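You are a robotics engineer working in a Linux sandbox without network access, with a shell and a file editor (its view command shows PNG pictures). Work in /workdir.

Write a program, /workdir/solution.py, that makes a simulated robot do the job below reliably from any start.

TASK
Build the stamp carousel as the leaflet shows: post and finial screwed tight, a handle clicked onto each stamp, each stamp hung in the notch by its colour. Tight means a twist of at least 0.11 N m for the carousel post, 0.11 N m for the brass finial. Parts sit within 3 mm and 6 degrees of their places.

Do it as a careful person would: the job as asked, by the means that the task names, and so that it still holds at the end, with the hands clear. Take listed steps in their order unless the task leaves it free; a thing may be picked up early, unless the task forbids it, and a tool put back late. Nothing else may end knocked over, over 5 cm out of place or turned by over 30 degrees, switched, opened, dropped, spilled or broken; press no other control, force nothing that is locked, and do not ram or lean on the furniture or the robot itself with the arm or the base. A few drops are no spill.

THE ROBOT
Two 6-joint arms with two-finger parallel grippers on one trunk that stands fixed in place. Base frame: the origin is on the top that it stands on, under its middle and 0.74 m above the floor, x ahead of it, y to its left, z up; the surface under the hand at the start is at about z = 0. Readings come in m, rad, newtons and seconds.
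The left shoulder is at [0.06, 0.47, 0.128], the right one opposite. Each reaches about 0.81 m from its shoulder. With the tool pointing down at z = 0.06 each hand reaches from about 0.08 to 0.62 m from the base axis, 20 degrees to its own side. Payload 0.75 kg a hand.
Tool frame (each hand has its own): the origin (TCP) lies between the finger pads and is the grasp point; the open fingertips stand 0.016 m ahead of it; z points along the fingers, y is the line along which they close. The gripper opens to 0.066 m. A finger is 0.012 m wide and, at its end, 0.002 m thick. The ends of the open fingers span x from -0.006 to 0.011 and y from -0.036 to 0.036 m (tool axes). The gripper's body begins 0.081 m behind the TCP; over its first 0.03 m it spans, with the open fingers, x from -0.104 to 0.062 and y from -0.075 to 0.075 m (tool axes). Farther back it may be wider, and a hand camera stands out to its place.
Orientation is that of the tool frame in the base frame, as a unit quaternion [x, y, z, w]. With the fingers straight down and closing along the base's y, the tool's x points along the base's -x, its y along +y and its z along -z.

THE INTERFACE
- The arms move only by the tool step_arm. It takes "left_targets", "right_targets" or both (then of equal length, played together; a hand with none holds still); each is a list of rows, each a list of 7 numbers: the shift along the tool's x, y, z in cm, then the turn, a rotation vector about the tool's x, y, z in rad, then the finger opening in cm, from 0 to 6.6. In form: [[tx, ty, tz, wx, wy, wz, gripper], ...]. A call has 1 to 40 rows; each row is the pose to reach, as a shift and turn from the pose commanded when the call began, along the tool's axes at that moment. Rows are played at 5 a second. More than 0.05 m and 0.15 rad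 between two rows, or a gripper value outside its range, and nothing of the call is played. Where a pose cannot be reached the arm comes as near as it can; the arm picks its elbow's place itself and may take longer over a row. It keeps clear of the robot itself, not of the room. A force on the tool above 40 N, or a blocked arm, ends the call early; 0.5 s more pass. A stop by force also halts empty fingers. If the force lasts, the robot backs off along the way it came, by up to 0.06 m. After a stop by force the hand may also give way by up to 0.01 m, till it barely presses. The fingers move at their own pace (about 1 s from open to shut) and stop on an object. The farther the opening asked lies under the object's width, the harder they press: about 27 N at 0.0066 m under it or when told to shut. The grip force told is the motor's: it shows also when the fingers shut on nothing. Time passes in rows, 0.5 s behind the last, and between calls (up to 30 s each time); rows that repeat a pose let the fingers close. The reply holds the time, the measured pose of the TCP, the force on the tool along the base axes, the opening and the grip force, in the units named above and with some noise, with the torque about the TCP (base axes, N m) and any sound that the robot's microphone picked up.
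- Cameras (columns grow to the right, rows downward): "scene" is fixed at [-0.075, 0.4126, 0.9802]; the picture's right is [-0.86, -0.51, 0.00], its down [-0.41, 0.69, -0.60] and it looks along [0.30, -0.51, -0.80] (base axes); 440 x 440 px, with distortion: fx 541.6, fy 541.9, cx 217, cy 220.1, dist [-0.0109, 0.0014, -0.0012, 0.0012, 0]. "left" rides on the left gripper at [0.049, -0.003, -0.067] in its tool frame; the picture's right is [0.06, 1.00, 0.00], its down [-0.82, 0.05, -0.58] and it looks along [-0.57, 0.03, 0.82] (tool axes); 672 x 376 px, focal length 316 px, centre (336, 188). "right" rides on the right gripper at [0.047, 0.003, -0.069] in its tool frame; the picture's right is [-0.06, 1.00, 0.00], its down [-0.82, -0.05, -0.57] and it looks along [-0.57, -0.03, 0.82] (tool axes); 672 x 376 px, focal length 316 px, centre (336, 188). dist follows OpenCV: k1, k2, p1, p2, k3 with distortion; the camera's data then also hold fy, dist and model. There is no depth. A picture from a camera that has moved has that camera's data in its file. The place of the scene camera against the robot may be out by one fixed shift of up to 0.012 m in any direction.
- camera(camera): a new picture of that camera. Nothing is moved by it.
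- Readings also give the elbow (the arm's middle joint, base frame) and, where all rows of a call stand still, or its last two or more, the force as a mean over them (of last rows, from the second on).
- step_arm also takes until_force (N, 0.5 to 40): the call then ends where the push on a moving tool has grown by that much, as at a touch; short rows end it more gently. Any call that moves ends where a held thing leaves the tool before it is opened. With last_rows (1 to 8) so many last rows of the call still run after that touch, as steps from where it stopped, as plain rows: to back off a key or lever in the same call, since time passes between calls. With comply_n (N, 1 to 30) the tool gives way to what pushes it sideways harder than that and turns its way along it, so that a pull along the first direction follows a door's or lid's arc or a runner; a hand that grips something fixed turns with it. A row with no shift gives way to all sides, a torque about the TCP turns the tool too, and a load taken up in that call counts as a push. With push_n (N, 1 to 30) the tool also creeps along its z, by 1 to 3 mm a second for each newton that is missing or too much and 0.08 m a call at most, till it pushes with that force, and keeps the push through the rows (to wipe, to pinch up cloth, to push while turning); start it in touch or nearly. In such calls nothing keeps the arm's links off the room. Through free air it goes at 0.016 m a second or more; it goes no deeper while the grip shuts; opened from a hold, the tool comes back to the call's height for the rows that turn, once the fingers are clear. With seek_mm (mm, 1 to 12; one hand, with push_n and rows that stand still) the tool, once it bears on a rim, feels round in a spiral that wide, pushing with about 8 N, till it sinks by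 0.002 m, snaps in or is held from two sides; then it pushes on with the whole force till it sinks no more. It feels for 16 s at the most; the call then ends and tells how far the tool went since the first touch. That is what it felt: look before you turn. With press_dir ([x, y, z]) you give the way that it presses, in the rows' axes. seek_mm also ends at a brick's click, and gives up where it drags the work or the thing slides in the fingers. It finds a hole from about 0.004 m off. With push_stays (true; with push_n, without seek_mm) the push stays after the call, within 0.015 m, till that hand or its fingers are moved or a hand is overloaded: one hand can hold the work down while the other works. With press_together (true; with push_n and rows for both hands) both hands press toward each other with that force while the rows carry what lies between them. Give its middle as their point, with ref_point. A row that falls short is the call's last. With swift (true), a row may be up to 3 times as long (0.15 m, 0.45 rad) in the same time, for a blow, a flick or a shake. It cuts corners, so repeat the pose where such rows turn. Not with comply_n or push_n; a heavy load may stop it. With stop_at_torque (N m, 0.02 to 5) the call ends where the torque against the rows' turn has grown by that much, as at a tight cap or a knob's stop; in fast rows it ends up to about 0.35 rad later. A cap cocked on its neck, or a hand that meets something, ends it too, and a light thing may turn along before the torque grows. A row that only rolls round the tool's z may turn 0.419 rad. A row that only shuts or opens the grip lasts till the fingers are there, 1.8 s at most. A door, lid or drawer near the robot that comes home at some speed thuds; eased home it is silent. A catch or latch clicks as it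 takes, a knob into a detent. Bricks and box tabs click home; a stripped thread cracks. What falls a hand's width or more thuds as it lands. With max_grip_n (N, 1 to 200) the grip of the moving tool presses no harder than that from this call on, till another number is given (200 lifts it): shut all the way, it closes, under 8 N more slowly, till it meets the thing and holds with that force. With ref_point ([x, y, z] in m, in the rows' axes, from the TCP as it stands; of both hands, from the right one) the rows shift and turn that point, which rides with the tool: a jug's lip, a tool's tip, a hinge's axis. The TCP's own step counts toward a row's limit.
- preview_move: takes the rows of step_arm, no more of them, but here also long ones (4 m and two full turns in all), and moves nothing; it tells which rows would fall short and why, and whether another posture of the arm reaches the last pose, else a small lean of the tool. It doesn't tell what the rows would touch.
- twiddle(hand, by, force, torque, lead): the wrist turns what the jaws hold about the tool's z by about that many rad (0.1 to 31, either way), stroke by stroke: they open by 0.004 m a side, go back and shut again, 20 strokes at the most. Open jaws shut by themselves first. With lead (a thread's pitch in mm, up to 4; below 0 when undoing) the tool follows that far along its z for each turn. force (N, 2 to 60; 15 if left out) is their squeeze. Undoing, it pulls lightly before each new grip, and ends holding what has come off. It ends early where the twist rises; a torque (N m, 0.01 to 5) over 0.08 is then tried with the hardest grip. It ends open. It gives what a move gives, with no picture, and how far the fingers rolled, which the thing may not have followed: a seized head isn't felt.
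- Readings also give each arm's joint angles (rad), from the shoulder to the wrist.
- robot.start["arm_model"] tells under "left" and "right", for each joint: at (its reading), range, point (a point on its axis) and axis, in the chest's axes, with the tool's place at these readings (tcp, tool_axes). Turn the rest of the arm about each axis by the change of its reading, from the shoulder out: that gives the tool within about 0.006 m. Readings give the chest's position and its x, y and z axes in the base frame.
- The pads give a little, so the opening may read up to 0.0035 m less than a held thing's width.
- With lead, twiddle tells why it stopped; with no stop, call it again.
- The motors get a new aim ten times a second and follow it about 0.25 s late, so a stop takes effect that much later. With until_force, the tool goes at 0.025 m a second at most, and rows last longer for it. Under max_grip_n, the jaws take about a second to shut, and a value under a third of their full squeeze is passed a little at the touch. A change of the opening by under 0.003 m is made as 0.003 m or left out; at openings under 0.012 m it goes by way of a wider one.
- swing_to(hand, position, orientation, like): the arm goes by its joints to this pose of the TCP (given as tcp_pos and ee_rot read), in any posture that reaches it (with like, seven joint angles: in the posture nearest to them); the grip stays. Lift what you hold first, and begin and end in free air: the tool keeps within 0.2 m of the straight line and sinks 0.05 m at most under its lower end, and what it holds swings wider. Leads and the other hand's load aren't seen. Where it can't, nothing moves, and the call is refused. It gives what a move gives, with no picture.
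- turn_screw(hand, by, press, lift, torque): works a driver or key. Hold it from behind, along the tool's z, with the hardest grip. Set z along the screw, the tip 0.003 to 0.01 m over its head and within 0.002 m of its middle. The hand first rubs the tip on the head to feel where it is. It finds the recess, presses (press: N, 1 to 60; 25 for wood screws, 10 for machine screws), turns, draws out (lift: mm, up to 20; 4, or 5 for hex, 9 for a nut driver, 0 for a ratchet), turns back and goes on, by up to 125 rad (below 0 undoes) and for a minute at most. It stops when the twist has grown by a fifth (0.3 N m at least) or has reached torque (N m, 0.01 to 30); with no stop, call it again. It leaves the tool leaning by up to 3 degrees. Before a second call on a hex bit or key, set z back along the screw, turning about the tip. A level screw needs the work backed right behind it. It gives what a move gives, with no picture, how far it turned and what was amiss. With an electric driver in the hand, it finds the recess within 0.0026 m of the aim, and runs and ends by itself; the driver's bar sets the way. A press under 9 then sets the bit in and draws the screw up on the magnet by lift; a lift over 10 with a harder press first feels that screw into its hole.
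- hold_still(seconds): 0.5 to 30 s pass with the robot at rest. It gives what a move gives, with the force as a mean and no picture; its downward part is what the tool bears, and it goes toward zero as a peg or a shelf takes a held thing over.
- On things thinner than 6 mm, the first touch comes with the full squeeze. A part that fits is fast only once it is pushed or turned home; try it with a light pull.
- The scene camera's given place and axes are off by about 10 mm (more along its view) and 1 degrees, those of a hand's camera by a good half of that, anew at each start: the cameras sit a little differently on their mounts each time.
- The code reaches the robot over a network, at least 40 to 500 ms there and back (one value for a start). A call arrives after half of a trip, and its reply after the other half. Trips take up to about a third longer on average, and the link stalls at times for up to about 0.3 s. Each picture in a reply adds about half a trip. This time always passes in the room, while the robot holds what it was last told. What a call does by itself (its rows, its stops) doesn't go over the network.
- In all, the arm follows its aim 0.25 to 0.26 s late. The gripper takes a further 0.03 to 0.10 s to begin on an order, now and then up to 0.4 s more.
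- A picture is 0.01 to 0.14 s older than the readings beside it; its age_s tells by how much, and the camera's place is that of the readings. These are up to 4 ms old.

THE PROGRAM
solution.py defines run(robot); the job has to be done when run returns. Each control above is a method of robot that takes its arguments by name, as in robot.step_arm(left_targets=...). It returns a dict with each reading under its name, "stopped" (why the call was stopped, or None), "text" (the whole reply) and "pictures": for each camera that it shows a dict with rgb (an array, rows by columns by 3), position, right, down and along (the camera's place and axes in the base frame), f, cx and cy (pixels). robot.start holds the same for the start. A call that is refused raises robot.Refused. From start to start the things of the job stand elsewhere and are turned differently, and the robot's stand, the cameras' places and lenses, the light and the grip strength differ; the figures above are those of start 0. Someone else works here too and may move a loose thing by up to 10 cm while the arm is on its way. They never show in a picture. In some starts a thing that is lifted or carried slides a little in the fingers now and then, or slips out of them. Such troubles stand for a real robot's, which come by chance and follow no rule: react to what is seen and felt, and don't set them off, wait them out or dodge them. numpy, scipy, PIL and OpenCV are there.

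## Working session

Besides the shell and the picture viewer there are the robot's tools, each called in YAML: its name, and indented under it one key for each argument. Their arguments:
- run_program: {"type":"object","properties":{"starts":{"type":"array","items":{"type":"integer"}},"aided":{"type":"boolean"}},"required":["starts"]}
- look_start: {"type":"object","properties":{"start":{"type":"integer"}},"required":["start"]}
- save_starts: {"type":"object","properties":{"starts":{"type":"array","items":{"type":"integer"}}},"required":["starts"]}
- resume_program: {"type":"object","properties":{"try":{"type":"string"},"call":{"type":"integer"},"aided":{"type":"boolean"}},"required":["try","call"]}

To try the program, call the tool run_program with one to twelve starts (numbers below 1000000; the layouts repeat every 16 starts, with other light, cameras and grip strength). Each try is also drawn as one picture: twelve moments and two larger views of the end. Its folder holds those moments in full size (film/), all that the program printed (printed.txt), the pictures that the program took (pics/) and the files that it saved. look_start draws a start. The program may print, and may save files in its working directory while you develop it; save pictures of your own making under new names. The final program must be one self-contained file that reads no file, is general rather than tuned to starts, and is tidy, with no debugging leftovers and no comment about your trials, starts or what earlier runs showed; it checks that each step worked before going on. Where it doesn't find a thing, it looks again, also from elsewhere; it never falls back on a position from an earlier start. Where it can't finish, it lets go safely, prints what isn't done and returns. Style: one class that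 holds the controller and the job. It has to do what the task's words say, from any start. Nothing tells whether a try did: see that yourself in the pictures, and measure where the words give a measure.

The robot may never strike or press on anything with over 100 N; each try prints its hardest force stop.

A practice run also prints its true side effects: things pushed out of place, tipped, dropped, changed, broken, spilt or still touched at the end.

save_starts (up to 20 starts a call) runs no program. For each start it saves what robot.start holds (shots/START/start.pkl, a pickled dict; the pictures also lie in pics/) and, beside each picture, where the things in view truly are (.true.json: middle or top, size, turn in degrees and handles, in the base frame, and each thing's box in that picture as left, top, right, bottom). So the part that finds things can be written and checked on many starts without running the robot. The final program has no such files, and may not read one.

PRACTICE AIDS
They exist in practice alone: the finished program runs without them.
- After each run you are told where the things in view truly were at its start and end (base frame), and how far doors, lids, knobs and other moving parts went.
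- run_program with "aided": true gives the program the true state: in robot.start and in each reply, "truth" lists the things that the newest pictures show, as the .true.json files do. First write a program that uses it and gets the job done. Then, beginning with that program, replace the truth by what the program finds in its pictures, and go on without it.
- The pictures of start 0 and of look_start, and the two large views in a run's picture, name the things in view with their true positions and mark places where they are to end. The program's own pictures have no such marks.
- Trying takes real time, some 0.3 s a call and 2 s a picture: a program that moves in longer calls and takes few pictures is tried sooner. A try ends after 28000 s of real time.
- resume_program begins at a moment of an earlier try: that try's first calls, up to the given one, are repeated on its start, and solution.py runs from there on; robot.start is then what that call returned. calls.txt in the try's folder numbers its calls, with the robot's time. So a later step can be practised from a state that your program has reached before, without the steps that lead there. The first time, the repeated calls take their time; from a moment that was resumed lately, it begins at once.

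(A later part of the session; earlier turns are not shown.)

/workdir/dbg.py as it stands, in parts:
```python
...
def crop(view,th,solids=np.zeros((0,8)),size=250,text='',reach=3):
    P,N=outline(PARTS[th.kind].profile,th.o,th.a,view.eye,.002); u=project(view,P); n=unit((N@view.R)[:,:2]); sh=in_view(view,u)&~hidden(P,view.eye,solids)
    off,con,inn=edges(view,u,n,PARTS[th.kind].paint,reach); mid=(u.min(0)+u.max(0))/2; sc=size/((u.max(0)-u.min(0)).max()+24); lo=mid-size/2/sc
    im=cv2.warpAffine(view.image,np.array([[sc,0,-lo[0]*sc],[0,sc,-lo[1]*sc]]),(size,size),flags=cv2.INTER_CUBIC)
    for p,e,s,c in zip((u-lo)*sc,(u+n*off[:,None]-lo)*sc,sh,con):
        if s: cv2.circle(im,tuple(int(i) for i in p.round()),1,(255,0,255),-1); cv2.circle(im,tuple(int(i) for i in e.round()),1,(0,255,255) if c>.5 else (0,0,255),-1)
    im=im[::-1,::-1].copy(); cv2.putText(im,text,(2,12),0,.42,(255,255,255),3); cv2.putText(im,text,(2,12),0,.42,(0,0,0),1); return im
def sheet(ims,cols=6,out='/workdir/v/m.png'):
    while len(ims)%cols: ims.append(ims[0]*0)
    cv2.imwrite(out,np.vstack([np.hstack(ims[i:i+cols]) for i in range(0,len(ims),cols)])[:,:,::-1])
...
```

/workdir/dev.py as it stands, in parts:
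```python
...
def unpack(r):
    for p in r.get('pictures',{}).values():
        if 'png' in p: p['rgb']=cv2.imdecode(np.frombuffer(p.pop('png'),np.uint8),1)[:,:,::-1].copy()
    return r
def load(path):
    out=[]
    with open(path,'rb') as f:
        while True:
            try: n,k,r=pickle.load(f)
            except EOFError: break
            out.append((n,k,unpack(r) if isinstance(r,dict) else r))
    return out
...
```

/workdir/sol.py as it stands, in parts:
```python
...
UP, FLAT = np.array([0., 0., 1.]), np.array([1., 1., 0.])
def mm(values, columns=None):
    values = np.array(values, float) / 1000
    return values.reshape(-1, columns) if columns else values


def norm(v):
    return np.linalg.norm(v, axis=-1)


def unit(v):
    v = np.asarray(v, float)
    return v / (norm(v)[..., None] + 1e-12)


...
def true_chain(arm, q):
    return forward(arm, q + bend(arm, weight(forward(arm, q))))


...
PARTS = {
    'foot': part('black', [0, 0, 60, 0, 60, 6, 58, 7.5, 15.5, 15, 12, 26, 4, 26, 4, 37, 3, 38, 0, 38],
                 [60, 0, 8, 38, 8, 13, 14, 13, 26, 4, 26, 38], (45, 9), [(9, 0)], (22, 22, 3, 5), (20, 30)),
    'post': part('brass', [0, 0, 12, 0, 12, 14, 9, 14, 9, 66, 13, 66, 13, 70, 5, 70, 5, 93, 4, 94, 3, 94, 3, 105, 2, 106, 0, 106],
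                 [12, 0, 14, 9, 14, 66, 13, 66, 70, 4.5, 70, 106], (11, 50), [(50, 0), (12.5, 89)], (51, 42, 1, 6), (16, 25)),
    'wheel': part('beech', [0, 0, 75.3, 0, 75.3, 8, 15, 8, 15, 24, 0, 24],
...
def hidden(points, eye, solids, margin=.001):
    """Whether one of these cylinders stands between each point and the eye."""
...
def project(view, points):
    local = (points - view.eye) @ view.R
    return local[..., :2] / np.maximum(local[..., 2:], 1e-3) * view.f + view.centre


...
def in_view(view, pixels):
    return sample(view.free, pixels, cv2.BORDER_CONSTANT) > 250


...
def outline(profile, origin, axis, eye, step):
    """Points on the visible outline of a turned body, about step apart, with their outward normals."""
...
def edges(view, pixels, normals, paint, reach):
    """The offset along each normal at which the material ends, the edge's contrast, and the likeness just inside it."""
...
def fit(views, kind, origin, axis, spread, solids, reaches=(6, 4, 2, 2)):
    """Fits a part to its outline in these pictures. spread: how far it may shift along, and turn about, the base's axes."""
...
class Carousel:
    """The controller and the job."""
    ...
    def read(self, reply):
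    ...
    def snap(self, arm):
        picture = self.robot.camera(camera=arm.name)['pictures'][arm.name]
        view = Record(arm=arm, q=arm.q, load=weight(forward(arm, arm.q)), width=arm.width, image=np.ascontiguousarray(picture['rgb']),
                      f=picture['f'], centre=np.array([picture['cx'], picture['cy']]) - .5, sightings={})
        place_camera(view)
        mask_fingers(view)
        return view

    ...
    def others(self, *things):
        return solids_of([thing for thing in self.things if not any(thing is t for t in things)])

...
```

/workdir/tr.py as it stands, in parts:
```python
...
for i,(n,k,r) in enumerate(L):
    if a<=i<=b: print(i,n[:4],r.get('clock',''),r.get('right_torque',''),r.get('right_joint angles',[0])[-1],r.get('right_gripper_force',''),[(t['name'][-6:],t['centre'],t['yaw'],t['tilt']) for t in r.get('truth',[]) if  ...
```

```bash
cd /workdir; export OMP_NUM_THREADS=1 OPENBLAS_NUM_THREADS=1; python3 - <<'E'
import dev
L=dev.load('runs/026_start0/log.pkl')
for i,(n,k,r) in enumerate(L):
    if n=='camera' and (100<=i<=260):
        T={t['name']:t for t in r.get('truth',[])}
        print(i,[(k[-6:],[round(x*1e3,1) for x in t['centre']],t['tilt']) for k,t in T.items() if any(x in k for x in ('wheel','post','foot'))])
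print(L[108][2]['truth'][:3])
E
grep -v "put \|settle\|measure_hold\|roll \|press " runs/026_start0/printed.txt | cut -c1-200 | sed -n 60,200p
```

```text
101 [('l foot', [264.0, -178.0, 19.0], 0), (' wheel', [423.0, -415.0, 12.0], 0), ('l post', [264.0, -178.0, 79.0], 0)]
108 [('l foot', [264.0, -178.0, 19.0], 0), (' wheel', [265.0, -175.0, 160.0], 0), ('l post', [264.0, -178.0, 79.0], 0)]
110 [('l foot', [264.0, -178.0, 19.0], 0), (' wheel', [264.0, -173.0, 154.0], 1), ('l post', [264.0, -178.0, 79.0], 0)]
112 [('l foot', [264.0, -178.0, 19.0], 0), (' wheel', [263.0, -175.0, 152.0], 0), ('l post', [264.0, -178.0, 79.0], 0)]
114 [('l foot', [264.0, -178.0, 19.0], 0), (' wheel', [261.0, -172.0, 151.0], 1), ('l post', [264.0, -178.0, 79.0], 0)]
116 [('l foot', [264.0, -178.0, 19.0], 0), (' wheel', [262.0, -172.0, 151.0], 1), ('l post', [264.0, -178.0, 79.0], 0)]
122 [('l foot', [264.0, -178.0, 19.0], 0), (' wheel', [262.0, -172.0, 143.0], 5), ('l post', [264.0, -178.0, 79.0], 0)]
124 [('l foot', [264.0, -178.0, 19.0], 0), (' wheel', [263.0, -173.0, 155.0], 5), ('l post', [264.0, -178.0, 79.0], 0)]
126 [('l foot', [264.0, -178.0, 19.0], 0), (' wheel', [262.0, -173.0, 156.0], 0), ('l post', [264.0, -178.0, 79.0], 0)]
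128 [('l foot', [264.0, -178.0, 19.0], 0), (' wheel', [261.0, -172.0, 152.0], 2), ('l post', [264.0, -178.0, 79.0], 0)]
132 [('l foot', [264.0, -178.0, 19.0], 0), (' wheel', [261.0, -171.0, 143.0], 4), ('l post', [264.0, -178.0, 79.0], 0)]
134 [('l foot', [264.0, -178.0, 19.0], 0), (' wheel', [261.0, -172.0, 154.0], 4), ('l post', [264.0, -178.0, 79.0], 0)]
136 [('l foot', [264.0, -178.0, 19.0], 0), (' wheel', [264.0, -173.0, 157.0], 2), ('l post', [264.0, -178.0, 79.0], 0)]
138 [('l foot', [264.0, -178.0, 19.0], 0), (' wheel', [264.0, -172.0, 152.0], 2), ('l post', [264.0, -178.0, 79.0], 0)]
142 [('l foot', [264.0, -178.0, 19.0], 0), (' wheel', [264.0, -173.0, 143.0], 3), ('l post', [264.0, -178.0, 79.0], 0)]
144 [('l foot', [264.0, -178.0, 19.0], 0), (' wheel', [264.0, -173.0, 155.0], 2), ('l post', [264.0, -178.0, 79.0], 0)]
146 [('l foot', [264.0, -178.0, 19.0], 0), (' wheel', [260.0, -170.0, 157.0], 2), ('l post', [264.0, -178.0, 79.0], 0)]
148 [('l foot', [264.0, -178.0, 19.0], 0), (' wheel', [260.0, -170.0, 151.0], 2), ('l post', [264.0, -178.0, 79.0], 0)]
150 [('l foot', [264.0, -178.0, 19.0], 0), (' wheel', [260.0, -170.0, 152.0], 2), ('l post', [264.0, -178.0, 79.0], 0)]
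154 [('l foot', [264.0, -178.0, 19.0], 0), (' wheel', [260.0, -170.0, 143.0], 5), ('l post', [264.0, -178.0, 79.0], 0)]
156 [('l foot', [264.0, -178.0, 19.0], 0), (' wheel', [260.0, -170.0, 155.0], 7), ('l post', [264.0, -178.0, 79.0], 0)]
158 [('l foot', [264.0, -178.0, 19.0], 0), (' wheel', [259.0, -175.0, 158.0], 2), ('l post', [264.0, -178.0, 79.0], 0)]
160 [('l foot', [264.0, -178.0, 19.0], 0), (' wheel', [260.0, -176.0, 154.0], 1), ('l post', [264.0, -178.0, 79.0], 0)]
162 [('l foot', [264.0, -178.0, 19.0], 0), (' wheel', [261.0, -176.0, 153.0], 1), ('l post', [264.0, -178.0, 79.0], 0)]
164 [('l foot', [264.0, -178.0, 19.0], 0), (' wheel', [261.0, -176.0, 151.0], 1), ('l post', [264.0, -178.0, 79.0], 0)]
172 [('l foot', [264.0, -178.0, 19.0], 0), (' wheel', [263.0, -176.0, 131.0], 2), ('l post', [264.0, -178.0, 79.0], 0)]
174 [('l foot', [264.0, -178.0, 19.0], 0), (' wheel', [262.0, -174.0, 155.0], 2), ('l post', [264.0, -178.0, 79.0], 0)]
176 [('l foot', [264.0, -178.0, 19.0], 0), (' wheel', [263.0, -170.0, 156.0], 2), ('l post', [264.0, -178.0, 79.0], 0)]
178 [('l foot', [264.0, -178.0, 19.0], 0), (' wheel', [263.0, -170.0, 152.0], 2), ('l post', [264.0, -178.0, 79.0], 0)]
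180 [('l foot', [264.0, -178.0, 19.0], 0), (' wheel', [263.0, -170.0, 149.0], 2), ('l post', [264.0, -178.0, 79.0], 0)]
182 [('l foot', [264.0, -178.0, 19.0], 0), (' wheel', [263.0, -170.0, 152.0], 2), ('l post', [264.0, -178.0, 79.0], 0)]
186 [('l foot', [264.0, -178.0, 19.0], 0), (' wheel', [264.0, -170.0, 143.0], 1), ('l post', [264.0, -178.0, 79.0], 0)]
188 [('l foot', [264.0, -178.0, 19.0], 0), (' wheel', [264.0, -170.0, 154.0], 2), ('l post', [264.0, -178.0, 79.0], 0)]
190 [('l foot', [264.0, -178.0, 19.0], 0), (' wheel', [260.0, -173.0, 156.0], 2), ('l post', [264.0, -178.0, 79.0], 0)]
192 [('l foot', [264.0, -178.0, 19.0], 0), (' wheel', [260.0, -173.0, 156.0], 2), ('l post', [264.0, -178.0, 79.0], 0)]
194 [('l foot', [264.0, -178.0, 19.0], 0), (' wheel', [259.0, -173.0, 152.0], 2), ('l post', [264.0, -178.0, 79.0], 0)]
198 [('l foot', [264.0, -178.0, 19.0], 0), (' wheel', [259.0, -173.0, 143.0], 3), ('l post', [264.0, -178.0, 79.0], 0)]
200 [('l foot', [264.0, -178.0, 19.0], 0), (' wheel', [257.0, -174.0, 155.0], 3), ('l post', [264.0, -178.0, 79.0], 0)]
202 [('l foot', [264.0, -178.0, 19.0], 0), (' wheel', [264.0, -177.0, 157.0], 1), ('l post', [264.0, -178.0, 79.0], 0)]
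204 [('l foot', [264.0, -178.0, 19.0], 0), (' wheel', [264.0, -177.0, 153.0], 1), ('l post', [264.0, -178.0, 79.0], 0)]
206 [('l foot', [264.0, -178.0, 19.0], 0), (' wheel', [264.0, -176.0, 152.0], 1), ('l post', [264.0, -178.0, 79.0], 0)]
208 [('l foot', [264.0, -178.0, 19.0], 0), (' wheel', [263.0, -176.0, 152.0], 1), ('l post', [264.0, -178.0, 79.0], 0)]
216 [('l foot', [264.0, -178.0, 19.0], 0), (' wheel', [263.0, -175.0, 132.0], 1), ('l post', [264.0, -177.0, 79.0], 0)]
220 [('l foot', [264.0, -178.0, 19.0], 0), (' wheel', [412.0, -270.0, 38.0], 1), ('l post', [264.0, -178.0, 79.0], 0)]
227 [('l foot', [264.0, -178.0, 19.0], 0), (' wheel', [411.0, -270.0, 12.0], 0), ('l post', [264.0, -178.0, 79.0], 0)]
229 [('l foot', [264.0, -178.0, 19.0], 0), (' wheel', [411.0, -270.0, 12.0], 0), ('l post', [264.0, -178.0, 79.0], 0)]
235 [('l foot', [264.0, -178.0, 19.0], 0), (' wheel', [262.0, -175.0, 161.0], 0), ('l post', [264.0, -178.0, 79.0], 0)]
237 [('l foot', [264.0, -178.0, 19.0], 0), (' wheel', [264.0, -175.0, 154.0], 1), ('l post', [264.0, -178.0, 79.0], 0)]
239 [('l foot', [264.0, -178.0, 19.0], 0), (' wheel', [264.0, -174.0, 150.0], 1), ('l post', [264.0, -178.0, 79.0], 0)]
247 [('l foot', [264.0, -177.0, 19.0], 0), (' wheel', [264.0, -175.0, 132.0], 1), ('l post', [264.0, -177.0, 79.0], 0)]
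249 [('l foot', [264.0, -177.0, 19.0], 0), (' wheel', [264.0, -174.0, 155.0], 1), ('l post', [264.0, -177.0, 79.0], 0)]
251 [('l foot', [264.0, -177.0, 19.0], 0), (' wheel', [265.0, -174.0, 157.0], 1), ('l post', [264.0, -177.0, 79.0], 0)]
253 [('l foot', [264.0, -177.0, 19.0], 0), (' wheel', [262.0, -172.0, 152.0], 1), ('l post', [264.0, -177.0, 79.0], 0)]
255 [('l foot', [264.0, -177.0, 19.0], 0), (' wheel', [264.0, -175.0, 153.0], 1), ('l post', [264.0, -177.0, 79.0], 0)]
257 [('l foot', [264.0, -177.0, 19.0], 0), (' wheel', [262.0, -172.0, 152.0], 1), ('l post', [264.0, -177.0, 79.0], 0)]
[{'name': 'carousel foot', 'centre': [0.264, -0.178, 0.019], 'size': [0.12, 0.12, 0.038], 'yaw': 34.0, 'tilt': 0, 'foot_top_z': [0.0, 0.038]}, {'name': 'carousel wheel', 'centre': [0.265, -0.175, 0.16], 'size': [0.151, 0.151, 0.024], 'yaw': 55.0, 'tilt': 0, 'foot_top_z': [0.147, 0.172]}, {'name': 'red stamp block', 'centre': [0.218, -0.015, 0.015], 'size': [0.036, 0.036, 0.029], 'yaw': 58.0, 'tilt': 0, 'foot_top_z': [0.0, 0.029]}]
    #364 t374 spot  wheel[ 268.1 -178.1   95.1] -> wheel[ 267.2 -178.    94.1]s0.73/0.4
    #366 t376 spot  wheel[ 268.1 -178.1   95.1] -> wheel[ 267.2 -178.1   94.2]s0.76/0.4
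    #368 t377 spot  wheel[ 268.1 -178.1   95.1] -> wheel[ 267.1 -178.5   93.6]s0.74/0.4
    #371 t380 lower R 143.5 -> 1.9
  #373 t381 screw finial[ 268.1 -178.1  126.5]
    #378 t390 spot  wheel[ 268.  -178.3   94.6] -> wheel[ 267.2 -179.3   94.2]s0.68/0.4
    #386 t402 spot  wheel[ 268.  -178.4   94.4] -> wheel[ 267.6 -179.3   94.1]s0.66/0.4
    #395 t415 spot  wheel[ 267.9 -178.5   94.3] -> wheel[ 267.4 -179.    94.1]s0.65/0.4
    #403 t428 spot  wheel[ 267.8 -178.5   94.3] -> wheel[ 267.2 -179.4   94.3]s0.69/0.4
    #412 t442 spot  wheel[ 267.8 -178.6   94.4] -> wheel[ 267.6 -179.3   94.6]s0.69/0.4
    #422 t457 spot  wheel[ 267.7 -178.7   94.3] -> wheel[ 267.  -179.7   94. ]s0.66/0.4
      #426 TEXT stopped in row 14 (right hand): the torque grew by the amount asked; the commanded pose is now the measured one
    #432 t470 spot  wheel[ 267.8 -178.6   94.3] -> wheel[ 269.3 -179.7   94.6]s0.54/0.4
  #441 t481 release R 50.0 finial[ 267.8 -178.6  120. ] -> finial[ 267.8 -178.6  120. ]
#442 t481 look_at_wheel 
  #444 t483 spot  wheel[ 268.1 -178.6   94.4] -> wheel[ 268.7 -178.3   94.2]s0.75/0.7
  #444 t483 read_dots  wheel[ 268.7 -178.3   94.2]s0.75/0.7 -> True 321.2
#444 t483 add_stamp red[223.1 -14.6  -0.1]
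  #444 t483 make_stamp red[223.1 -14.6  -0.1]
    #444 t483 relocate [handle[471.1 -12.6  10.3],handle[ 445.8    2.1   20.8]a[-79.7  60.3   4.3],handle[ 511.  -151.9   10.3]a[-95.5 -29.4   4.8],handle[ 369.8   25.9   10.9]a[-31.  -95.    3.9],han
      #444 t483 pick R handle[471.1 -12.6  10.3] lean-15 skew0 price0.0 c0.2 open40
        #446 t489 spot  handle[471.1 -12.7  10.3] -> handle[470.9 -13.   10.8]s0.97/1.0
        #451 t495 forget handle[471.1 -12.7  10.3]
      #452 t496 set_down R True
        #458 t504 lower R 50.7 -> 2.1
        #461 t507 release R 40.0 -> handle[ 431.5 -231.     0.1]
        #462 t507 spot  handle[ 431.2 -231.1    0. ] -> handle[ 430.9 -231.3    0.6]s0.96/1.0
    #462 t507 pick R handle[ 431.2 -231.1    0. ] lean0 skew0.0 price0.0 c0.0 open40
      #464 t509 spot  handle[ 430.7 -231.4    0.1] -> handle[ 430.2 -231.6   -0. ]s0.98/1.0
      #468 t514 forget handle[ 430.7 -231.4    0.1]
    #469 t516 insert red[223.3 -14.9  -0.1]
      #471 t520 spot  red[223.3 -14.9  -0.1] -> red[223.2 -14.7  -0.6]s1.00/0.8
      #473 t521 spot  red[223.3 -14.9  -0.1] -> red[223.4 -14.6  -0.5]s0.98/0.8
      #475 t522 spot  red[223.3 -14.9  -0.1] -> red[223.3 -14.6  -0.7]s0.99/0.8
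      #477 t523 spot  red[223.3 -14.9  -0.1] -> red[223.4 -14.7  -0.6]s0.99/0.8
      #479 t525 spot  red[223.3 -14.9  -0.1] -> red[223.3 -14.8  -0.6]s0.98/0.8
      #481 t527 lower R 72.2 -> 0.4
    #485 t531 release R 40.0 -> handle[223.5 -14.5  20.4]
  #485 t531 click handle[223.5 -14.5  19.7]
    #487 t532 spot  handle[224.  -13.6  19.7] -> handle[223.8 -14.   20.1]s0.98/1.0
    #493 t539 lower R 90.7 -> 2.0
      #496 TEXT heard: snap
  #498 t544 hang handle[224.  -13.6  19.7]
    #498 t544 pick R handle[224.  -13.6  19.7] lean0 skew0.0 price0.0 c0.0 open40
      #500 t546 spot  handle[224.1 -13.6  19.7] -> handle[224.  -13.6  19.4]s0.96/1.0
      #503 t550 forget handle[224.1 -13.6  19.7]
      #507 t557 forget wheel[ 268.4 -178.6   94.1]
Trying again: the wheel is not where it was
#507 t557 recover 
  #508 t558 set_down R True
    #513 t564 lower R 68.2 -> 2.2
    #516 t567 release R 40.0 -> handle[ 430.3 -230.1   19.9]
    #517 t567 spot  handle[ 429.7 -230.    19.7] -> handle[ 429.7 -230.1   19.8]s0.97/1.0
#517 t567 add_stamp red[ 429.7 -230.     0. ]
  #529 t594 hang handle[ 429.7 -229.6   19.7]
    #529 t594 pick R handle[ 429.7 -229.6   19.7] lean0 skew0.0 price0.0 c0.0 open40
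      #531 t597 spot  handle[ 429.7 -229.5   19.7] -> handle[ 429.8 -229.5   19.8]s0.96/1.0
      #535 t602 forget handle[ 429.7 -229.5   19.7]
      #539 t606 forget wheel[ 268.5 -178.    96. ]
Trying again: the wheel is not where it was
#539 t606 recover 
  #540 t607 set_down R True
    #545 t612 lower R 69.7 -> 2.2
    #548 t616 release R 40.0 -> handle[ 431.3 -228.9   19.9]
    #549 t616 spot  handle[ 430.1 -229.    19.7] -> handle[ 430.2 -229.    20. ]s0.97/1.0
#549 t616 add_stamp red[ 430.1 -229.     0. ]
  #570 t664 hang handle[ 430.1 -228.9   19.9]
    #570 t664 pick R handle[ 430.1 -228.9   19.9] lean0 skew0.0 price0.0 c0.0 open40
      #573 t670 spot  handle[ 430.1 -228.9   19.9] -> handle[ 430.2 -229.    19.8]s0.99/1.0
      #577 t675 forget handle[ 430.1 -228.9   19.9]
      #581 t681 forget wheel[ 268.7 -177.5   96. ]
Trying again: the wheel is not where it was
#581 t681 add_stamp yellow[283.   67.   -0.1]
  #602 t728 make_stamp yellow[283.   67.   -0.1]
    #602 t728 relocate [yellow[283.   67.   -0.1]]
      #602 t728 pick R yellow[283.   67.   -0.1] lean15 skew0 price0.0 c0.4 open50
          #605 t737 forget yellow[282.8  66.8  -0.1]
Trying again: the yellow is not where it was
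#605 t737 recover 
Trying again: the handle has slipped out of the hand
#606 t739 recover 
#608 t741 add_stamp yellow[ 282.4   66.6    0. ]
  #608 t741 make_stamp yellow[ 282.4   66.6    0. ]
    #608 t741 relocate [yellow[ 282.4   66.6    0. ]]
      #608 t741 pick R yellow[ 282.4   66.6    0. ] lean15 skew0 price0.0 c0.3 open50
        #610 t743 spot  yellow[ 282.5   67.     0. ] -> yellow[ 282.5   67.     0.3]s0.95/1.0
        #614 t748 forget yellow[ 282.5   67.     0. ]
      #615 t750 set_down R True
        #620 t758 lower R 15.5 -> 1.4
        #623 t762 release R 50.0 -> yellow[ 429.6 -231.    -0.6]
        #624 t762 spot  yellow[ 430. -230.   -0.] -> yellow[ 430.  -230.2   -0.4]s0.98/1.0
    #624 t762 relocate [handle[ 445.3    1.6   20.9]a[-79.7  60.3   4.8],handle[ 510.7 -151.8   10.8]a[-95.8 -28.5   4.1],handle[ 369.5   25.6   11.2]a[-30.9 -95.    3.6],handle[ 447.5 -115.5   10.4]a
      #624 t762 pick L handle[ 445.3    1.6   20.9]a[-79.7  60.3   4.8] lean-59 skew0 price0.0 c1.1 open40
        #627 t775 spot  handle[ 445.4    1.6   21. ]a[-79.7  60.3   4.5] -> handle[ 445.8    1.9   21.3]a[-80.4  59.4   2.5]s0.98/1.0
        #631 t780 forget handle[ 445.4    1.6   21. ]a[-79.7  60.3   4.5]
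      #632 t782 set_down L True
        #638 t792 lower L 50.0 -> 2.1
        #641 t796 release L 40.0 -> handle[203.9 -19.3   0.1]
          #642 t796 forget handle[203.9 -19.3   0. ]
Trying again: the handle is not where it was
#642 t796 add_stamp green[ 168.7 -310.2   -0.2]
  #642 t796 make_stamp green[ 168.7 -310.2   -0.2]
    #642 t796 relocate [handle[ 510.8 -151.8   10.8]a[-95.8 -28.5   4.1],handle[ 369.6   25.6   11.2]a[-30.9 -95.    3.5],handle[ 447.6 -115.5   10.4]a[-99.7  -3.4   6.3],handle[ 535.    51.1    9.4]a
      #642 t796 pick R handle[ 510.8 -151.8   10.8]a[-95.8 -28.5   4.1] lean52 skew0 price0.0 c2.3 open40
        #645 t808 spot  handle[ 510.8 -151.8   10.8]a[-95.8 -28.5   4.2] -> handle[ 511.2 -151.9   10.2]a[-95.8 -28.2   4.8]s0.93/1.0
        #648 t812 forget handle[ 510.8 -151.8   10.8]a[-95.8 -28.5   4.2]
      #649 t813 set_down R True
        #655 t824 lower R 45.1 -> 2.3
        #658 t827 release R 40.0 -> handle[ 384.1 -305.2    0.4]
        #659 t827 spot  handle[ 385.9 -304.2   -0. ] -> handle[ 385.6 -304.3   -0.1]s0.95/1.0
    #659 t827 pick R handle[ 385.9 -304.2   -0. ] lean0 skew0.0 price0.0 c0.0 open40
      #661 t830 spot  handle[ 386.2 -304.     0.1] -> handle[ 386.5 -303.8   -0. ]s0.98/1.0
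      #665 t835 forget handle[ 386.2 -304.     0.1]
    #666 t836 insert green[ 168.6 -310.3   -0.2]
      #668 t840 spot  green[ 168.6 -310.3   -0.2] -> green[ 168.5 -310.1   -0.7]s1.00/0.8
      #670 t841 spot  green[ 168.6 -310.3   -0.2] -> green[ 168.4 -310.3   -0.8]s1.00/0.8
      #672 t843 spot  green[ 168.6 -310.3   -0.2] -> green[ 168.6 -309.9   -0.7]s1.00/0.8
      #674 t844 spot  green[ 168.6 -310.3   -0.2] -> green[ 168.8 -310.1   -0.8]s1.00/0.8
      #676 t845 spot  green[ 168.6 -310.3   -0.2] -> green[ 168.4 -310.5   -0.7]s0.99/0.7
      #678 t847 lower R 71.5 -> 8.3
      #681 t849 spot  green[ 168.6 -310.3   -0.2] -> green[ 168.2 -310.8   -0.9]s1.00/0.8
      #684 t852 lower R 70.6 -> 8.5
      #687 t853 spot  green[ 168.6 -310.3   -0.2] -> green[ 168.5 -311.3   -0.9]s0.96/0.8
      #689 t855 spot  green[ 168.6 -310.3   -0.2] -> green[ 168.8 -310.8   -1. ]s1.00/0.8
      #691 t856 spot  green[ 168.6 -310.3   -0.2] -> green[ 168.5 -311.3   -0.9]s1.00/0.8
      #693 t858 spot  green[ 168.6 -310.3   -0.2] -> green[ 168.5 -311.3   -0.9]s1.00/0.8
      #695 t859 spot  green[ 168.6 -310.3   -0.2] -> green[ 168.8 -310.9   -1. ]s1.00/0.8
      #698 t862 lower R 68.0 -> 11.3
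      #701 t863 spot  green[ 168.6 -310.3   -0.2] -> green[ 168.6 -311.2   -0.9]s1.00/0.8
      #703 t865 spot  green[ 168.6 -310.3   -0.2] -> green[ 169.  -310.8   -0.9]s0.99/0.8
      #705 t866 spot  green[ 168.6 -310.3   -0.2] -> green[ 169.  -310.8   -0.8]s1.00/0.8
      #707 t868 lower R 68.1 -> 10.7
      #710 t870 spot  green[ 168.6 -310.3   -0.2] -> green[ 169.3 -310.8   -1. ]s1.00/0.8
      #712 t871 spot  green[ 168.6 -310.3   -0.2] -> green[ 169.3 -310.8   -0.8]s1.00/0.8
      #714 t872 spot  green[ 168.6 -310.3   -0.2] -> green[ 169.3 -310.7   -0.9]s1.00/0.8
      #716 t873 spot  green[ 168.6 -310.3   -0.2] -> green[ 169.2 -310.5   -0.9]s1.00/0.8
      #717 t875 lower R 67.9 -> 11.3
      #720 t876 spot  green[ 168.6 -310.3   -0.2] -> green[ 168.9 -310.7   -1. ]s1.00/0.8
      #722 t877 spot  green[ 168.6 -310.3   -0.2] -> green[ 168.7 -310.9   -1.3]s0.98/0.5
      #724 t879 spot  green[ 168.6 -310.3   -0.2] -> green[ 168.7 -310.8   -1.3]s1.00/0.5
      #726 t880 spot  green[ 168.6 -310.3   -0.2] -> green[ 169.1 -310.7   -1.3]s1.00/0.6
```

```bash
cd /workdir; ls runs/026_start0 | head -50; cat > rp.py <<'E'
"""offline look at a run: R=Run('026_start0'); c=R.state(99); v=R.view(c,108)"""
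import pickle,glob,dev
from sol import *
import sol
from dbg import crop,sheet
np.set_printoptions(precision=1,suppress=True,linewidth=220)
class Run:
    def __init__(s,name):
        s.name=name; s.L=[]
        with open(f'/workdir/runs/{name}/log.pkl','rb') as f:
            while True:
                try: s.L.append(pickle.load(f))
                except Exception: break
    def state(s,n):
        fs=sorted(glob.glob(f'/workdir/runs/{s.name}/state*.pkl')); f=[x for x in fs if int(x[-8:-4])<=n][-1]
        c=Carousel.__new__(Carousel); vars(c).update(pickle.load(open(f,'rb'))); return c
    def at(s,c,i):
        j=i
        while 'right_joint angles' not in s.L[j][2]: j-=1
        c.read(s.L[j][2])
    def view(s,c,i):
        n,k,r=s.L[i]; assert n=='camera',n
        s.at(c,i); import copy; r=dev.unpack(copy.deepcopy(r)); c.robot=Record(camera=lambda camera:r)
        return c.snap(c.left if k['camera']=='left' else c.right)
    def truth(s,i,name):
        while True:
            t=[t for t in s.L[i][2].get('truth',[]) if name in t['name']]
            if t: return t
            i-=1
def draw(view,things,solids=np.zeros((0,8)),text='',reach=3,scale=1):
    im=cv2.resize(view.image,None,fx=scale,fy=scale,interpolation=cv2.INTER_CUBIC); free=cv2.resize(view.free,None,fx=scale,fy=scale)
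    im[(free==0)&(np.indices(free.shape).sum(0)%8==0)]=(255,255,0)
    for th in things:
        P,N=outline(PARTS[th.kind].profile,th.o,th.a,view.eye,.003); u=project(view,P); n=unit((N@view.R)[:,:2]); sh=in_view(view,u)&~hidden(P,view.eye,solids)
        off,con,inn=edges(view,u,n,PARTS[th.kind].paint,reach)
        for p,e,s,c in zip(u*scale+(scale-1)/2,(u+n*off[:,None])*scale+(scale-1)/2,sh,con):
            if s: cv2.circle(im,tuple(int(i) for i in p.round()),1,(255,0,255),-1); cv2.circle(im,tuple(int(i) for i in e.round()),1,(0,255,255) if c>.5 else (0,0,255),-1)
    im=im[::-1,::-1].copy(); cv2.putText(im,text,(2,12),0,.42,(255,255,255),3); cv2.putText(im,text,(2,12),0,.42,(0,0,0),1); return im
E
export OMP_NUM_THREADS=1 OPENBLAS_NUM_THREADS=1; python3 - <<'E'
from rp import *
R=Run('026_start0'); c=R.state(99); ims=[]
for i,o in ((108,[269.1,-177.7,146.1]),(116,[268,-175.2,134.7])):
    v=R.view(c,i); ims.append(draw(v,[Record(kind='wheel',o=mm(o),a=UP)],text=str(i)))
c=R.state(498)
for i in (507,539,581,444):
    v=R.view(c,i); ims.append(draw(v,[c.wheel],c.others(c.wheel),text=str(i)))
sheet(ims,2)
E
```

```text
calls.txt
film
film.png
log.pkl
pics
printed.txt
solution.py
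state0034.pkl
state0099.pkl
state0227.pkl
state0355.pkl
state0442.pkl
state0444.pkl
state0485.pkl
state0498.pkl
state0529.pkl
state0570.pkl
state0602.pkl
state0608.pkl
state0642.pkl
state0745.pkl
state0759.pkl
state0786.pkl
state0804.pkl
state0831.pkl
state0848.pkl
state0853.pkl
state0855.pkl
state0878.pkl
state0931.pkl
state0985.pkl
state0998.pkl
state1015.pkl
state1046.pkl
state1080.pkl
state1123.pkl
state1136.pkl
```

View /workdir/v/m.png

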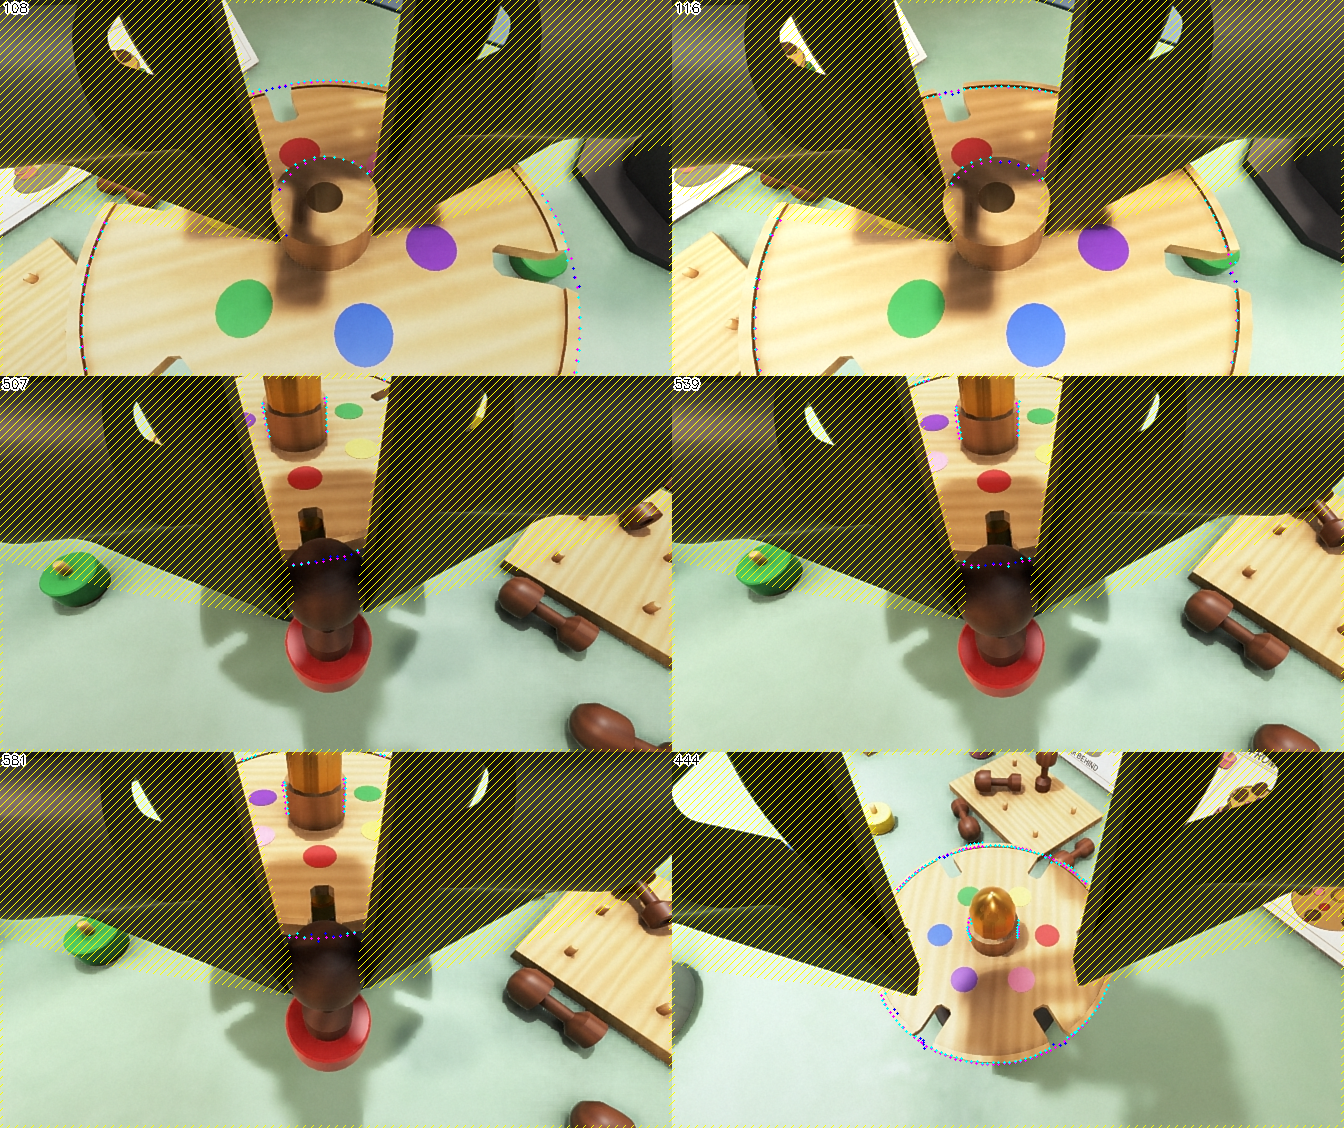

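```bash
cd /workdir; export OMP_NUM_THREADS=1 OPENBLAS_NUM_THREADS=1; sed -n '/^  #659 t827 pick/,/^#7[5-9][0-9]/p' runs/026_start0/printed.txt | grep "measure_hold\|lower\|Trying\|TEXT" | cut -c1-150 | head -30; python3 - <<'E'
from rp import *
R=Run('026_start0'); c=R.state(642)
for i in (668,676,679,681,685,687,695,699,705,708):
    if R.L[i][0]=='camera':
        g=R.truth(i,'green')[0]; h=min(R.truth(i,'handle'),key=lambda t:norm(np.subtract(t['centre'],g['centre'])))
        print(i,g['centre'],g['tilt'],h['centre'],h['tilt'],h['yaw'])
ims=[draw(R.view(c,i),[],text=str(i)) for i in (676,679,695,699)]
sheet(ims,2)
E
```

```text
668 [0.165, -0.31, 0.015] 0 [0.165, -0.311, 0.072] 0 57.0
676 [0.165, -0.31, 0.015] 0 [0.164, -0.311, 0.06] 4 57.0
679 [0.165, -0.31, 0.014] 0 [0.165, -0.31, 0.057] 8 55.0
681 [0.165, -0.311, 0.015] 0 [0.164, -0.311, 0.063] 8 55.0
685 [0.165, -0.311, 0.014] 0 [0.165, -0.309, 0.058] 13 53.0
687 [0.165, -0.311, 0.015] 0 [0.165, -0.309, 0.062] 13 53.0
695 [0.165, -0.311, 0.015] 0 [0.166, -0.311, 0.059] 8 53.0
699 [0.165, -0.31, 0.014] 0 [0.167, -0.31, 0.057] 10 52.0
705 [0.165, -0.311, 0.015] 0 [0.164, -0.311, 0.059] 8 53.0
708 [0.166, -0.311, 0.014] 0 [0.166, -0.308, 0.058] 12 52.0
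```

View /workdir/v/m.png

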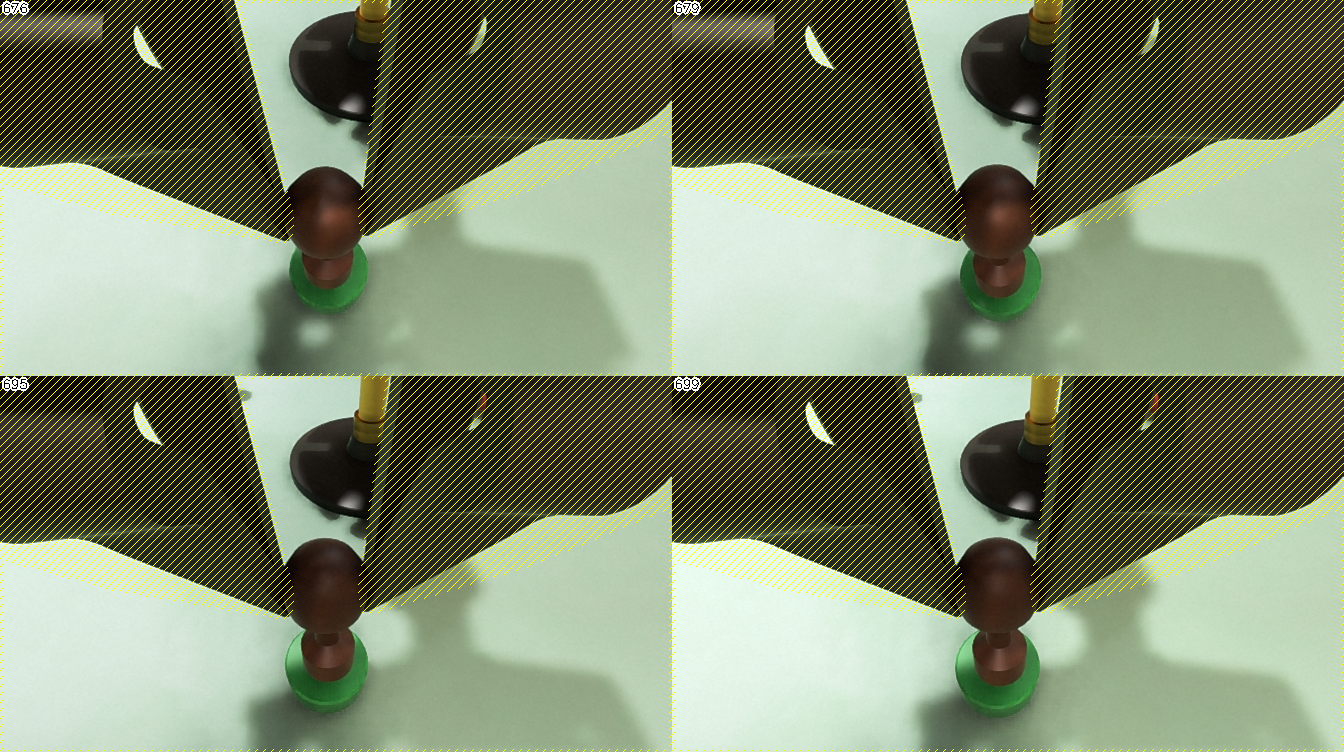

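```bash
cd /workdir; export OMP_NUM_THREADS=1 OPENBLAS_NUM_THREADS=1; awk '{n=$1; sub("#","",n); if (n+0>=655 && n+0<=712) print}' runs/026_start0/printed.txt | grep -v "put " | cut -c1-170; python3 - <<'E'
from rp import *
R=Run('026_start0'); c=R.state(642)
for i in range(655,700):
    if R.L[i][0]=='camera':
        R.at(c,i); ch=true_chain(c.right,c.right.q)
        h=min(R.truth(i,'handle'),key=lambda t:norm(np.subtract(t['centre'],ch.p)))
        print(i,ch.p*1e3,ch.R[:,2]*100,np.degrees(c.right.q),h['centre'],h['tilt'],h['yaw'],R.L[i-1][2].get('right_gripper_force'))
E
```

```text
        #655 t824 lower R 45.1 -> 2.3
          #656 t825 press R 0 -> [ 390.  -300.3   47.5] F[1.9, 1.4, 2.1]
        #658 t827 release R 40.0 -> handle[ 384.1 -305.2    0.4]
        #659 t827 spot  handle[ 385.9 -304.2   -0. ] -> handle[ 385.6 -304.3   -0.1]s0.95/1.0
    #659 t827 pick R handle[ 385.9 -304.2   -0. ] lean0 skew0.0 price0.0 c0.0 open40
      #661 t830 spot  handle[ 386.2 -304.     0.1] -> handle[ 386.5 -303.8   -0. ]s0.98/1.0
      #663 t832 settle R [ 388.9 -302.    84.1]  1.5 2 -> [-0.  -1.2 -1.2]
      #664 t834 settle R [ 388.9 -302.    52.8]  1.5 2 12.0 -> [ 0.9 -0.7 -0.3]
      #665 t835 forget handle[ 386.2 -304.     0.1]
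    #666 t836 insert green[ 168.6 -310.3   -0.2]
      #668 t840 measure_hold  -> handle[ 170.  -307.6   44. ]a[-2.7 -6.6 99.7] in hand [ 2.7 -0.1  8.8] w23.2
      #668 t840 spot  green[ 168.6 -310.3   -0.2] -> green[ 168.5 -310.1   -0.7]s1.00/0.8
      #670 t841 measure_hold  -> handle[ 168.5 -310.6   36.5] in hand [ 2.8 -0.1  8.7] w23.2
      #670 t841 spot  green[ 168.6 -310.3   -0.2] -> green[ 168.4 -310.3   -0.8]s1.00/0.8
      #672 t843 measure_hold  -> handle[ 168.2 -309.4   33.9] in hand [ 2.9 -0.1  8.6] w23.2
      #672 t843 spot  green[ 168.6 -310.3   -0.2] -> green[ 168.6 -309.9   -0.7]s1.00/0.8
      #674 t844 measure_hold  -> handle[ 168.5 -309.    32.7] in hand [ 3.  -0.1  8.6] w23.2
      #674 t844 spot  green[ 168.6 -310.3   -0.2] -> green[ 168.8 -310.1   -0.8]s1.00/0.8
      #676 t845 measure_hold  -> handle[ 168.3 -310.3   31.3] in hand [ 2.8 -0.2  8.8] w23.2
      #676 t845 spot  green[ 168.6 -310.3   -0.2] -> green[ 168.4 -310.5   -0.7]s0.99/0.7
      #678 t847 lower R 71.5 -> 8.3
      #679 t847 measure_hold  -> handle[ 168.3 -309.8   28.9]a[  2.3   5.3  99.8] in hand [ 2.9 -0.   8. ] w23.2
      #681 t849 measure_hold  -> handle[ 167.8 -310.5   34.2]a[  1.6   4.7  99.9] in hand [ 2.9 -0.   7.9] w23.2
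      #681 t849 spot  green[ 168.6 -310.3   -0.2] -> green[ 168.2 -310.8   -0.9]s1.00/0.8
      #684 t852 lower R 70.6 -> 8.5
      #685 t852 measure_hold  -> handle[ 166.2 -315.1   30.5]a[  9.1  20.8  97.4] in hand [ 3.3 -0.   6.7] w23.2
      #687 t853 measure_hold  -> handle[ 166.1 -315.3   34.5]a[  9.4  21.4  97.2] in hand [ 3.3 -0.   6.5] w23.2
      #687 t853 spot  green[ 168.6 -310.3   -0.2] -> green[ 168.5 -311.3   -0.9]s0.96/0.8
      #689 t855 measure_hold  -> handle[ 171.8 -306.7   37.9]a[ -5.6 -12.7  99. ] in hand [ 4.4 -0.1  4.8] w23.2
      #689 t855 spot  green[ 168.6 -310.3   -0.2] -> green[ 168.8 -310.8   -1. ]s1.00/0.8
      #691 t856 measure_hold  -> handle[ 170.4 -310.7   32.7] in hand [ 4.4  0.   4.9] w23.2
      #691 t856 spot  green[ 168.6 -310.3   -0.2] -> green[ 168.5 -311.3   -0.9]s1.00/0.8
      #693 t858 measure_hold  -> handle[ 168.8 -312.3   31.4] in hand [ 4.4  0.   5. ] w23.2
      #693 t858 spot  green[ 168.6 -310.3   -0.2] -> green[ 168.5 -311.3   -0.9]s1.00/0.8
      #695 t859 measure_hold  -> handle[ 169.9 -309.8   32.3] in hand [ 4.4  0.   5. ] w23.2
      #695 t859 spot  green[ 168.6 -310.3   -0.2] -> green[ 168.8 -310.9   -1. ]s1.00/0.8
      #698 t862 lower R 68.0 -> 11.3
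      #699 t862 measure_hold  -> handle[ 171.  -308.9   31. ] in hand [ 4.2  0.   4.9] w23.2
      #701 t863 measure_hold  -> handle[ 170.2 -310.    35.3] in hand [ 4.2  0.   4.9] w23.2
      #701 t863 spot  green[ 168.6 -310.3   -0.2] -> green[ 168.6 -311.2   -0.9]s1.00/0.8
      #703 t865 measure_hold  -> handle[ 167.7 -309.8   38.2] in hand [ 4.2  0.   4.9] w23.2
      #703 t865 spot  green[ 168.6 -310.3   -0.2] -> green[ 169.  -310.8   -0.9]s0.99/0.8
      #705 t866 measure_hold  -> handle[ 168.3 -309.5   32.8] in hand [ 4.2  0.1  4.9] w23.2
      #705 t866 spot  green[ 168.6 -310.3   -0.2] -> green[ 169.  -310.8   -0.8]s1.00/0.8
      #707 t868 lower R 68.1 -> 10.7
      #708 t868 measure_hold  -> handle[ 169.3 -307.8   30.6]a[  1.6   3.9  99.9] in hand [ 3.9  0.   4.7] w23.2
      #710 t870 measure_hold  -> handle[ 170.1 -307.7   33.8]a[  1.5   4.3  99.9] in hand [ 3.9  0.   4.7] w23.2
      #710 t870 spot  green[ 168.6 -310.3   -0.2] -> green[ 169.3 -310.8   -1. ]s1.00/0.8
      #712 t871 measure_hold  -> handle[ 169.2 -312.7   35.9] in hand [ 3.9  0.   4.7] w23.2
      #712 t871 spot  green[ 168.6 -310.3   -0.2] -> green[ 169.3 -310.8   -0.8]s1.00/0.8
659 [ 389.1 -300.3   84. ] [-58.7 -48.4 -64.9] [ 31.2  40.2  70.3  -7.7 119.4  -7.6] [0.382, -0.303, 0.028] 0 28.0 0.1
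661 [ 387.7 -301.9  103.1] [  -0.3   -0.3 -100. ] [ 27.6   6.4 106.4  -0.3  68.3  -8.5] [0.382, -0.303, 0.028] 0 28.0 0.1
668 [ 169.9 -307.8   96. ] [  -0.2   -0.1 -100. ] [ 56.2 -25.4 140.7  -0.1  65.6  -9.5] [0.165, -0.311, 0.072] 0 57.0 27.3
670 [ 169.8 -307.2   88.3] [ -2.9  -6.9 -99.7] [ 57.2 -21.3 139.4  -1.1  67.   -8.1] [0.164, -0.312, 0.065] 4 57.0 27.3
672 [ 169.7 -306.1   85.6] [ -3.3  -6.6 -99.7] [ 57.1 -20.8 139.6  -0.8  66.3  -8.5] [0.164, -0.311, 0.062] 4 58.0 27.1
674 [ 170.  -305.8   84.3] [ -2.9  -6.4 -99.8] [ 57.2 -20.8 139.8  -0.9  65.8  -8.2] [0.164, -0.31, 0.061] 4 57.0 27.0
676 [ 169.4 -306.8   83.2] [ -2.8  -7.1 -99.7] [ 57.4 -20.7 140.   -1.2  65.8  -7.8] [0.164, -0.311, 0.06] 4 57.0 26.3
679 [ 170.6 -304.3   79.9] [ -2.1  -6.  -99.8] [ 57.5 -20.2 140.3  -1.2  64.3  -7.8] [0.165, -0.31, 0.057] 8 55.0 27.0
681 [ 169.8 -305.3   85.2] [ -2.2  -6.2 -99.8] [ 57.6 -21.  139.8  -1.2  65.7  -7.9] [0.164, -0.311, 0.063] 8 55.0 27.1
685 [ 171.6 -302.6   79.2] [ -1.5  -5.2 -99.9] [ 57.6 -20.1 140.4  -1.2  63.6  -7.9] [0.165, -0.309, 0.058] 13 53.0 26.8
687 [ 171.7 -302.5   82.9] [ -1.9  -5.8 -99.8] [ 57.6 -20.3 139.7  -1.2  64.8  -7.9] [0.165, -0.309, 0.062] 13 53.0 27.2
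689 [ 170.7 -308.8   86.3] [  7.6  15.2 -98.5] [ 54.3 -31.9 147.7   1.7  55.4 -12.5] [0.166, -0.311, 0.064] 0 53.0 27.4
691 [ 171.9 -306.6   81.1] [  2.3   2.5 -99.9] [ 56.3 -24.8 143.5  -0.6  60.2  -9.5] [0.166, -0.311, 0.059] 8 53.0 26.7
693 [ 170.8 -308.3   79.8] [   1.4    2.5 -100. ] [ 55.8 -24.8 143.8  -0.   60.2 -10.5] [0.165, -0.313, 0.058] 8 53.0 27.1
695 [ 171.6 -305.9   80.8] [  2.    2.5 -99.9] [ 56.4 -24.6 143.4  -0.4  60.2  -9.5] [0.166, -0.311, 0.059] 8 53.0 27.4
699 [ 172.9 -304.4   79.4] [  2.6   3.6 -99.9] [ 56.2 -24.5 143.7  -0.3  59.1  -9.6] [0.167, -0.31, 0.057] 10 52.0 26.8
```

```bash
cd /workdir; export OMP_NUM_THREADS=1 OPENBLAS_NUM_THREADS=1; python3 - <<'E'
from rp import *
R=Run('026_start0'); c=R.state(642); ims=[]
for i,o,a in ((668,[170,-307.6,44],[-2.7,-6.6,99.7]),(668,[168.5,-311,44],[0,0,100]),(670,[168.5,-310.6,36.5],[0,0,100]),(689,[171.8,-306.7,37.9],[-5.6,-12.7,99]),(691,[170.4,-310.7,32.7],[0,0,100]),(687,[166.1,-315.3,34.5],[9.4,21.4,97.2])):
    v=R.view(c,i); th=Record(kind='handle',o=mm(o),a=unit(a)); r=fit([v],'handle',th.o,th.a,[.002]*3+[.02]*3,np.zeros((0,8)),(3,2,2)); ims.append(crop(v,r,size=440,text=f'{i} {r.score:.2f} {r.o*1e3} {r.a*100}'))
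sheet(ims,3)
E
```

```text
(no output)
```

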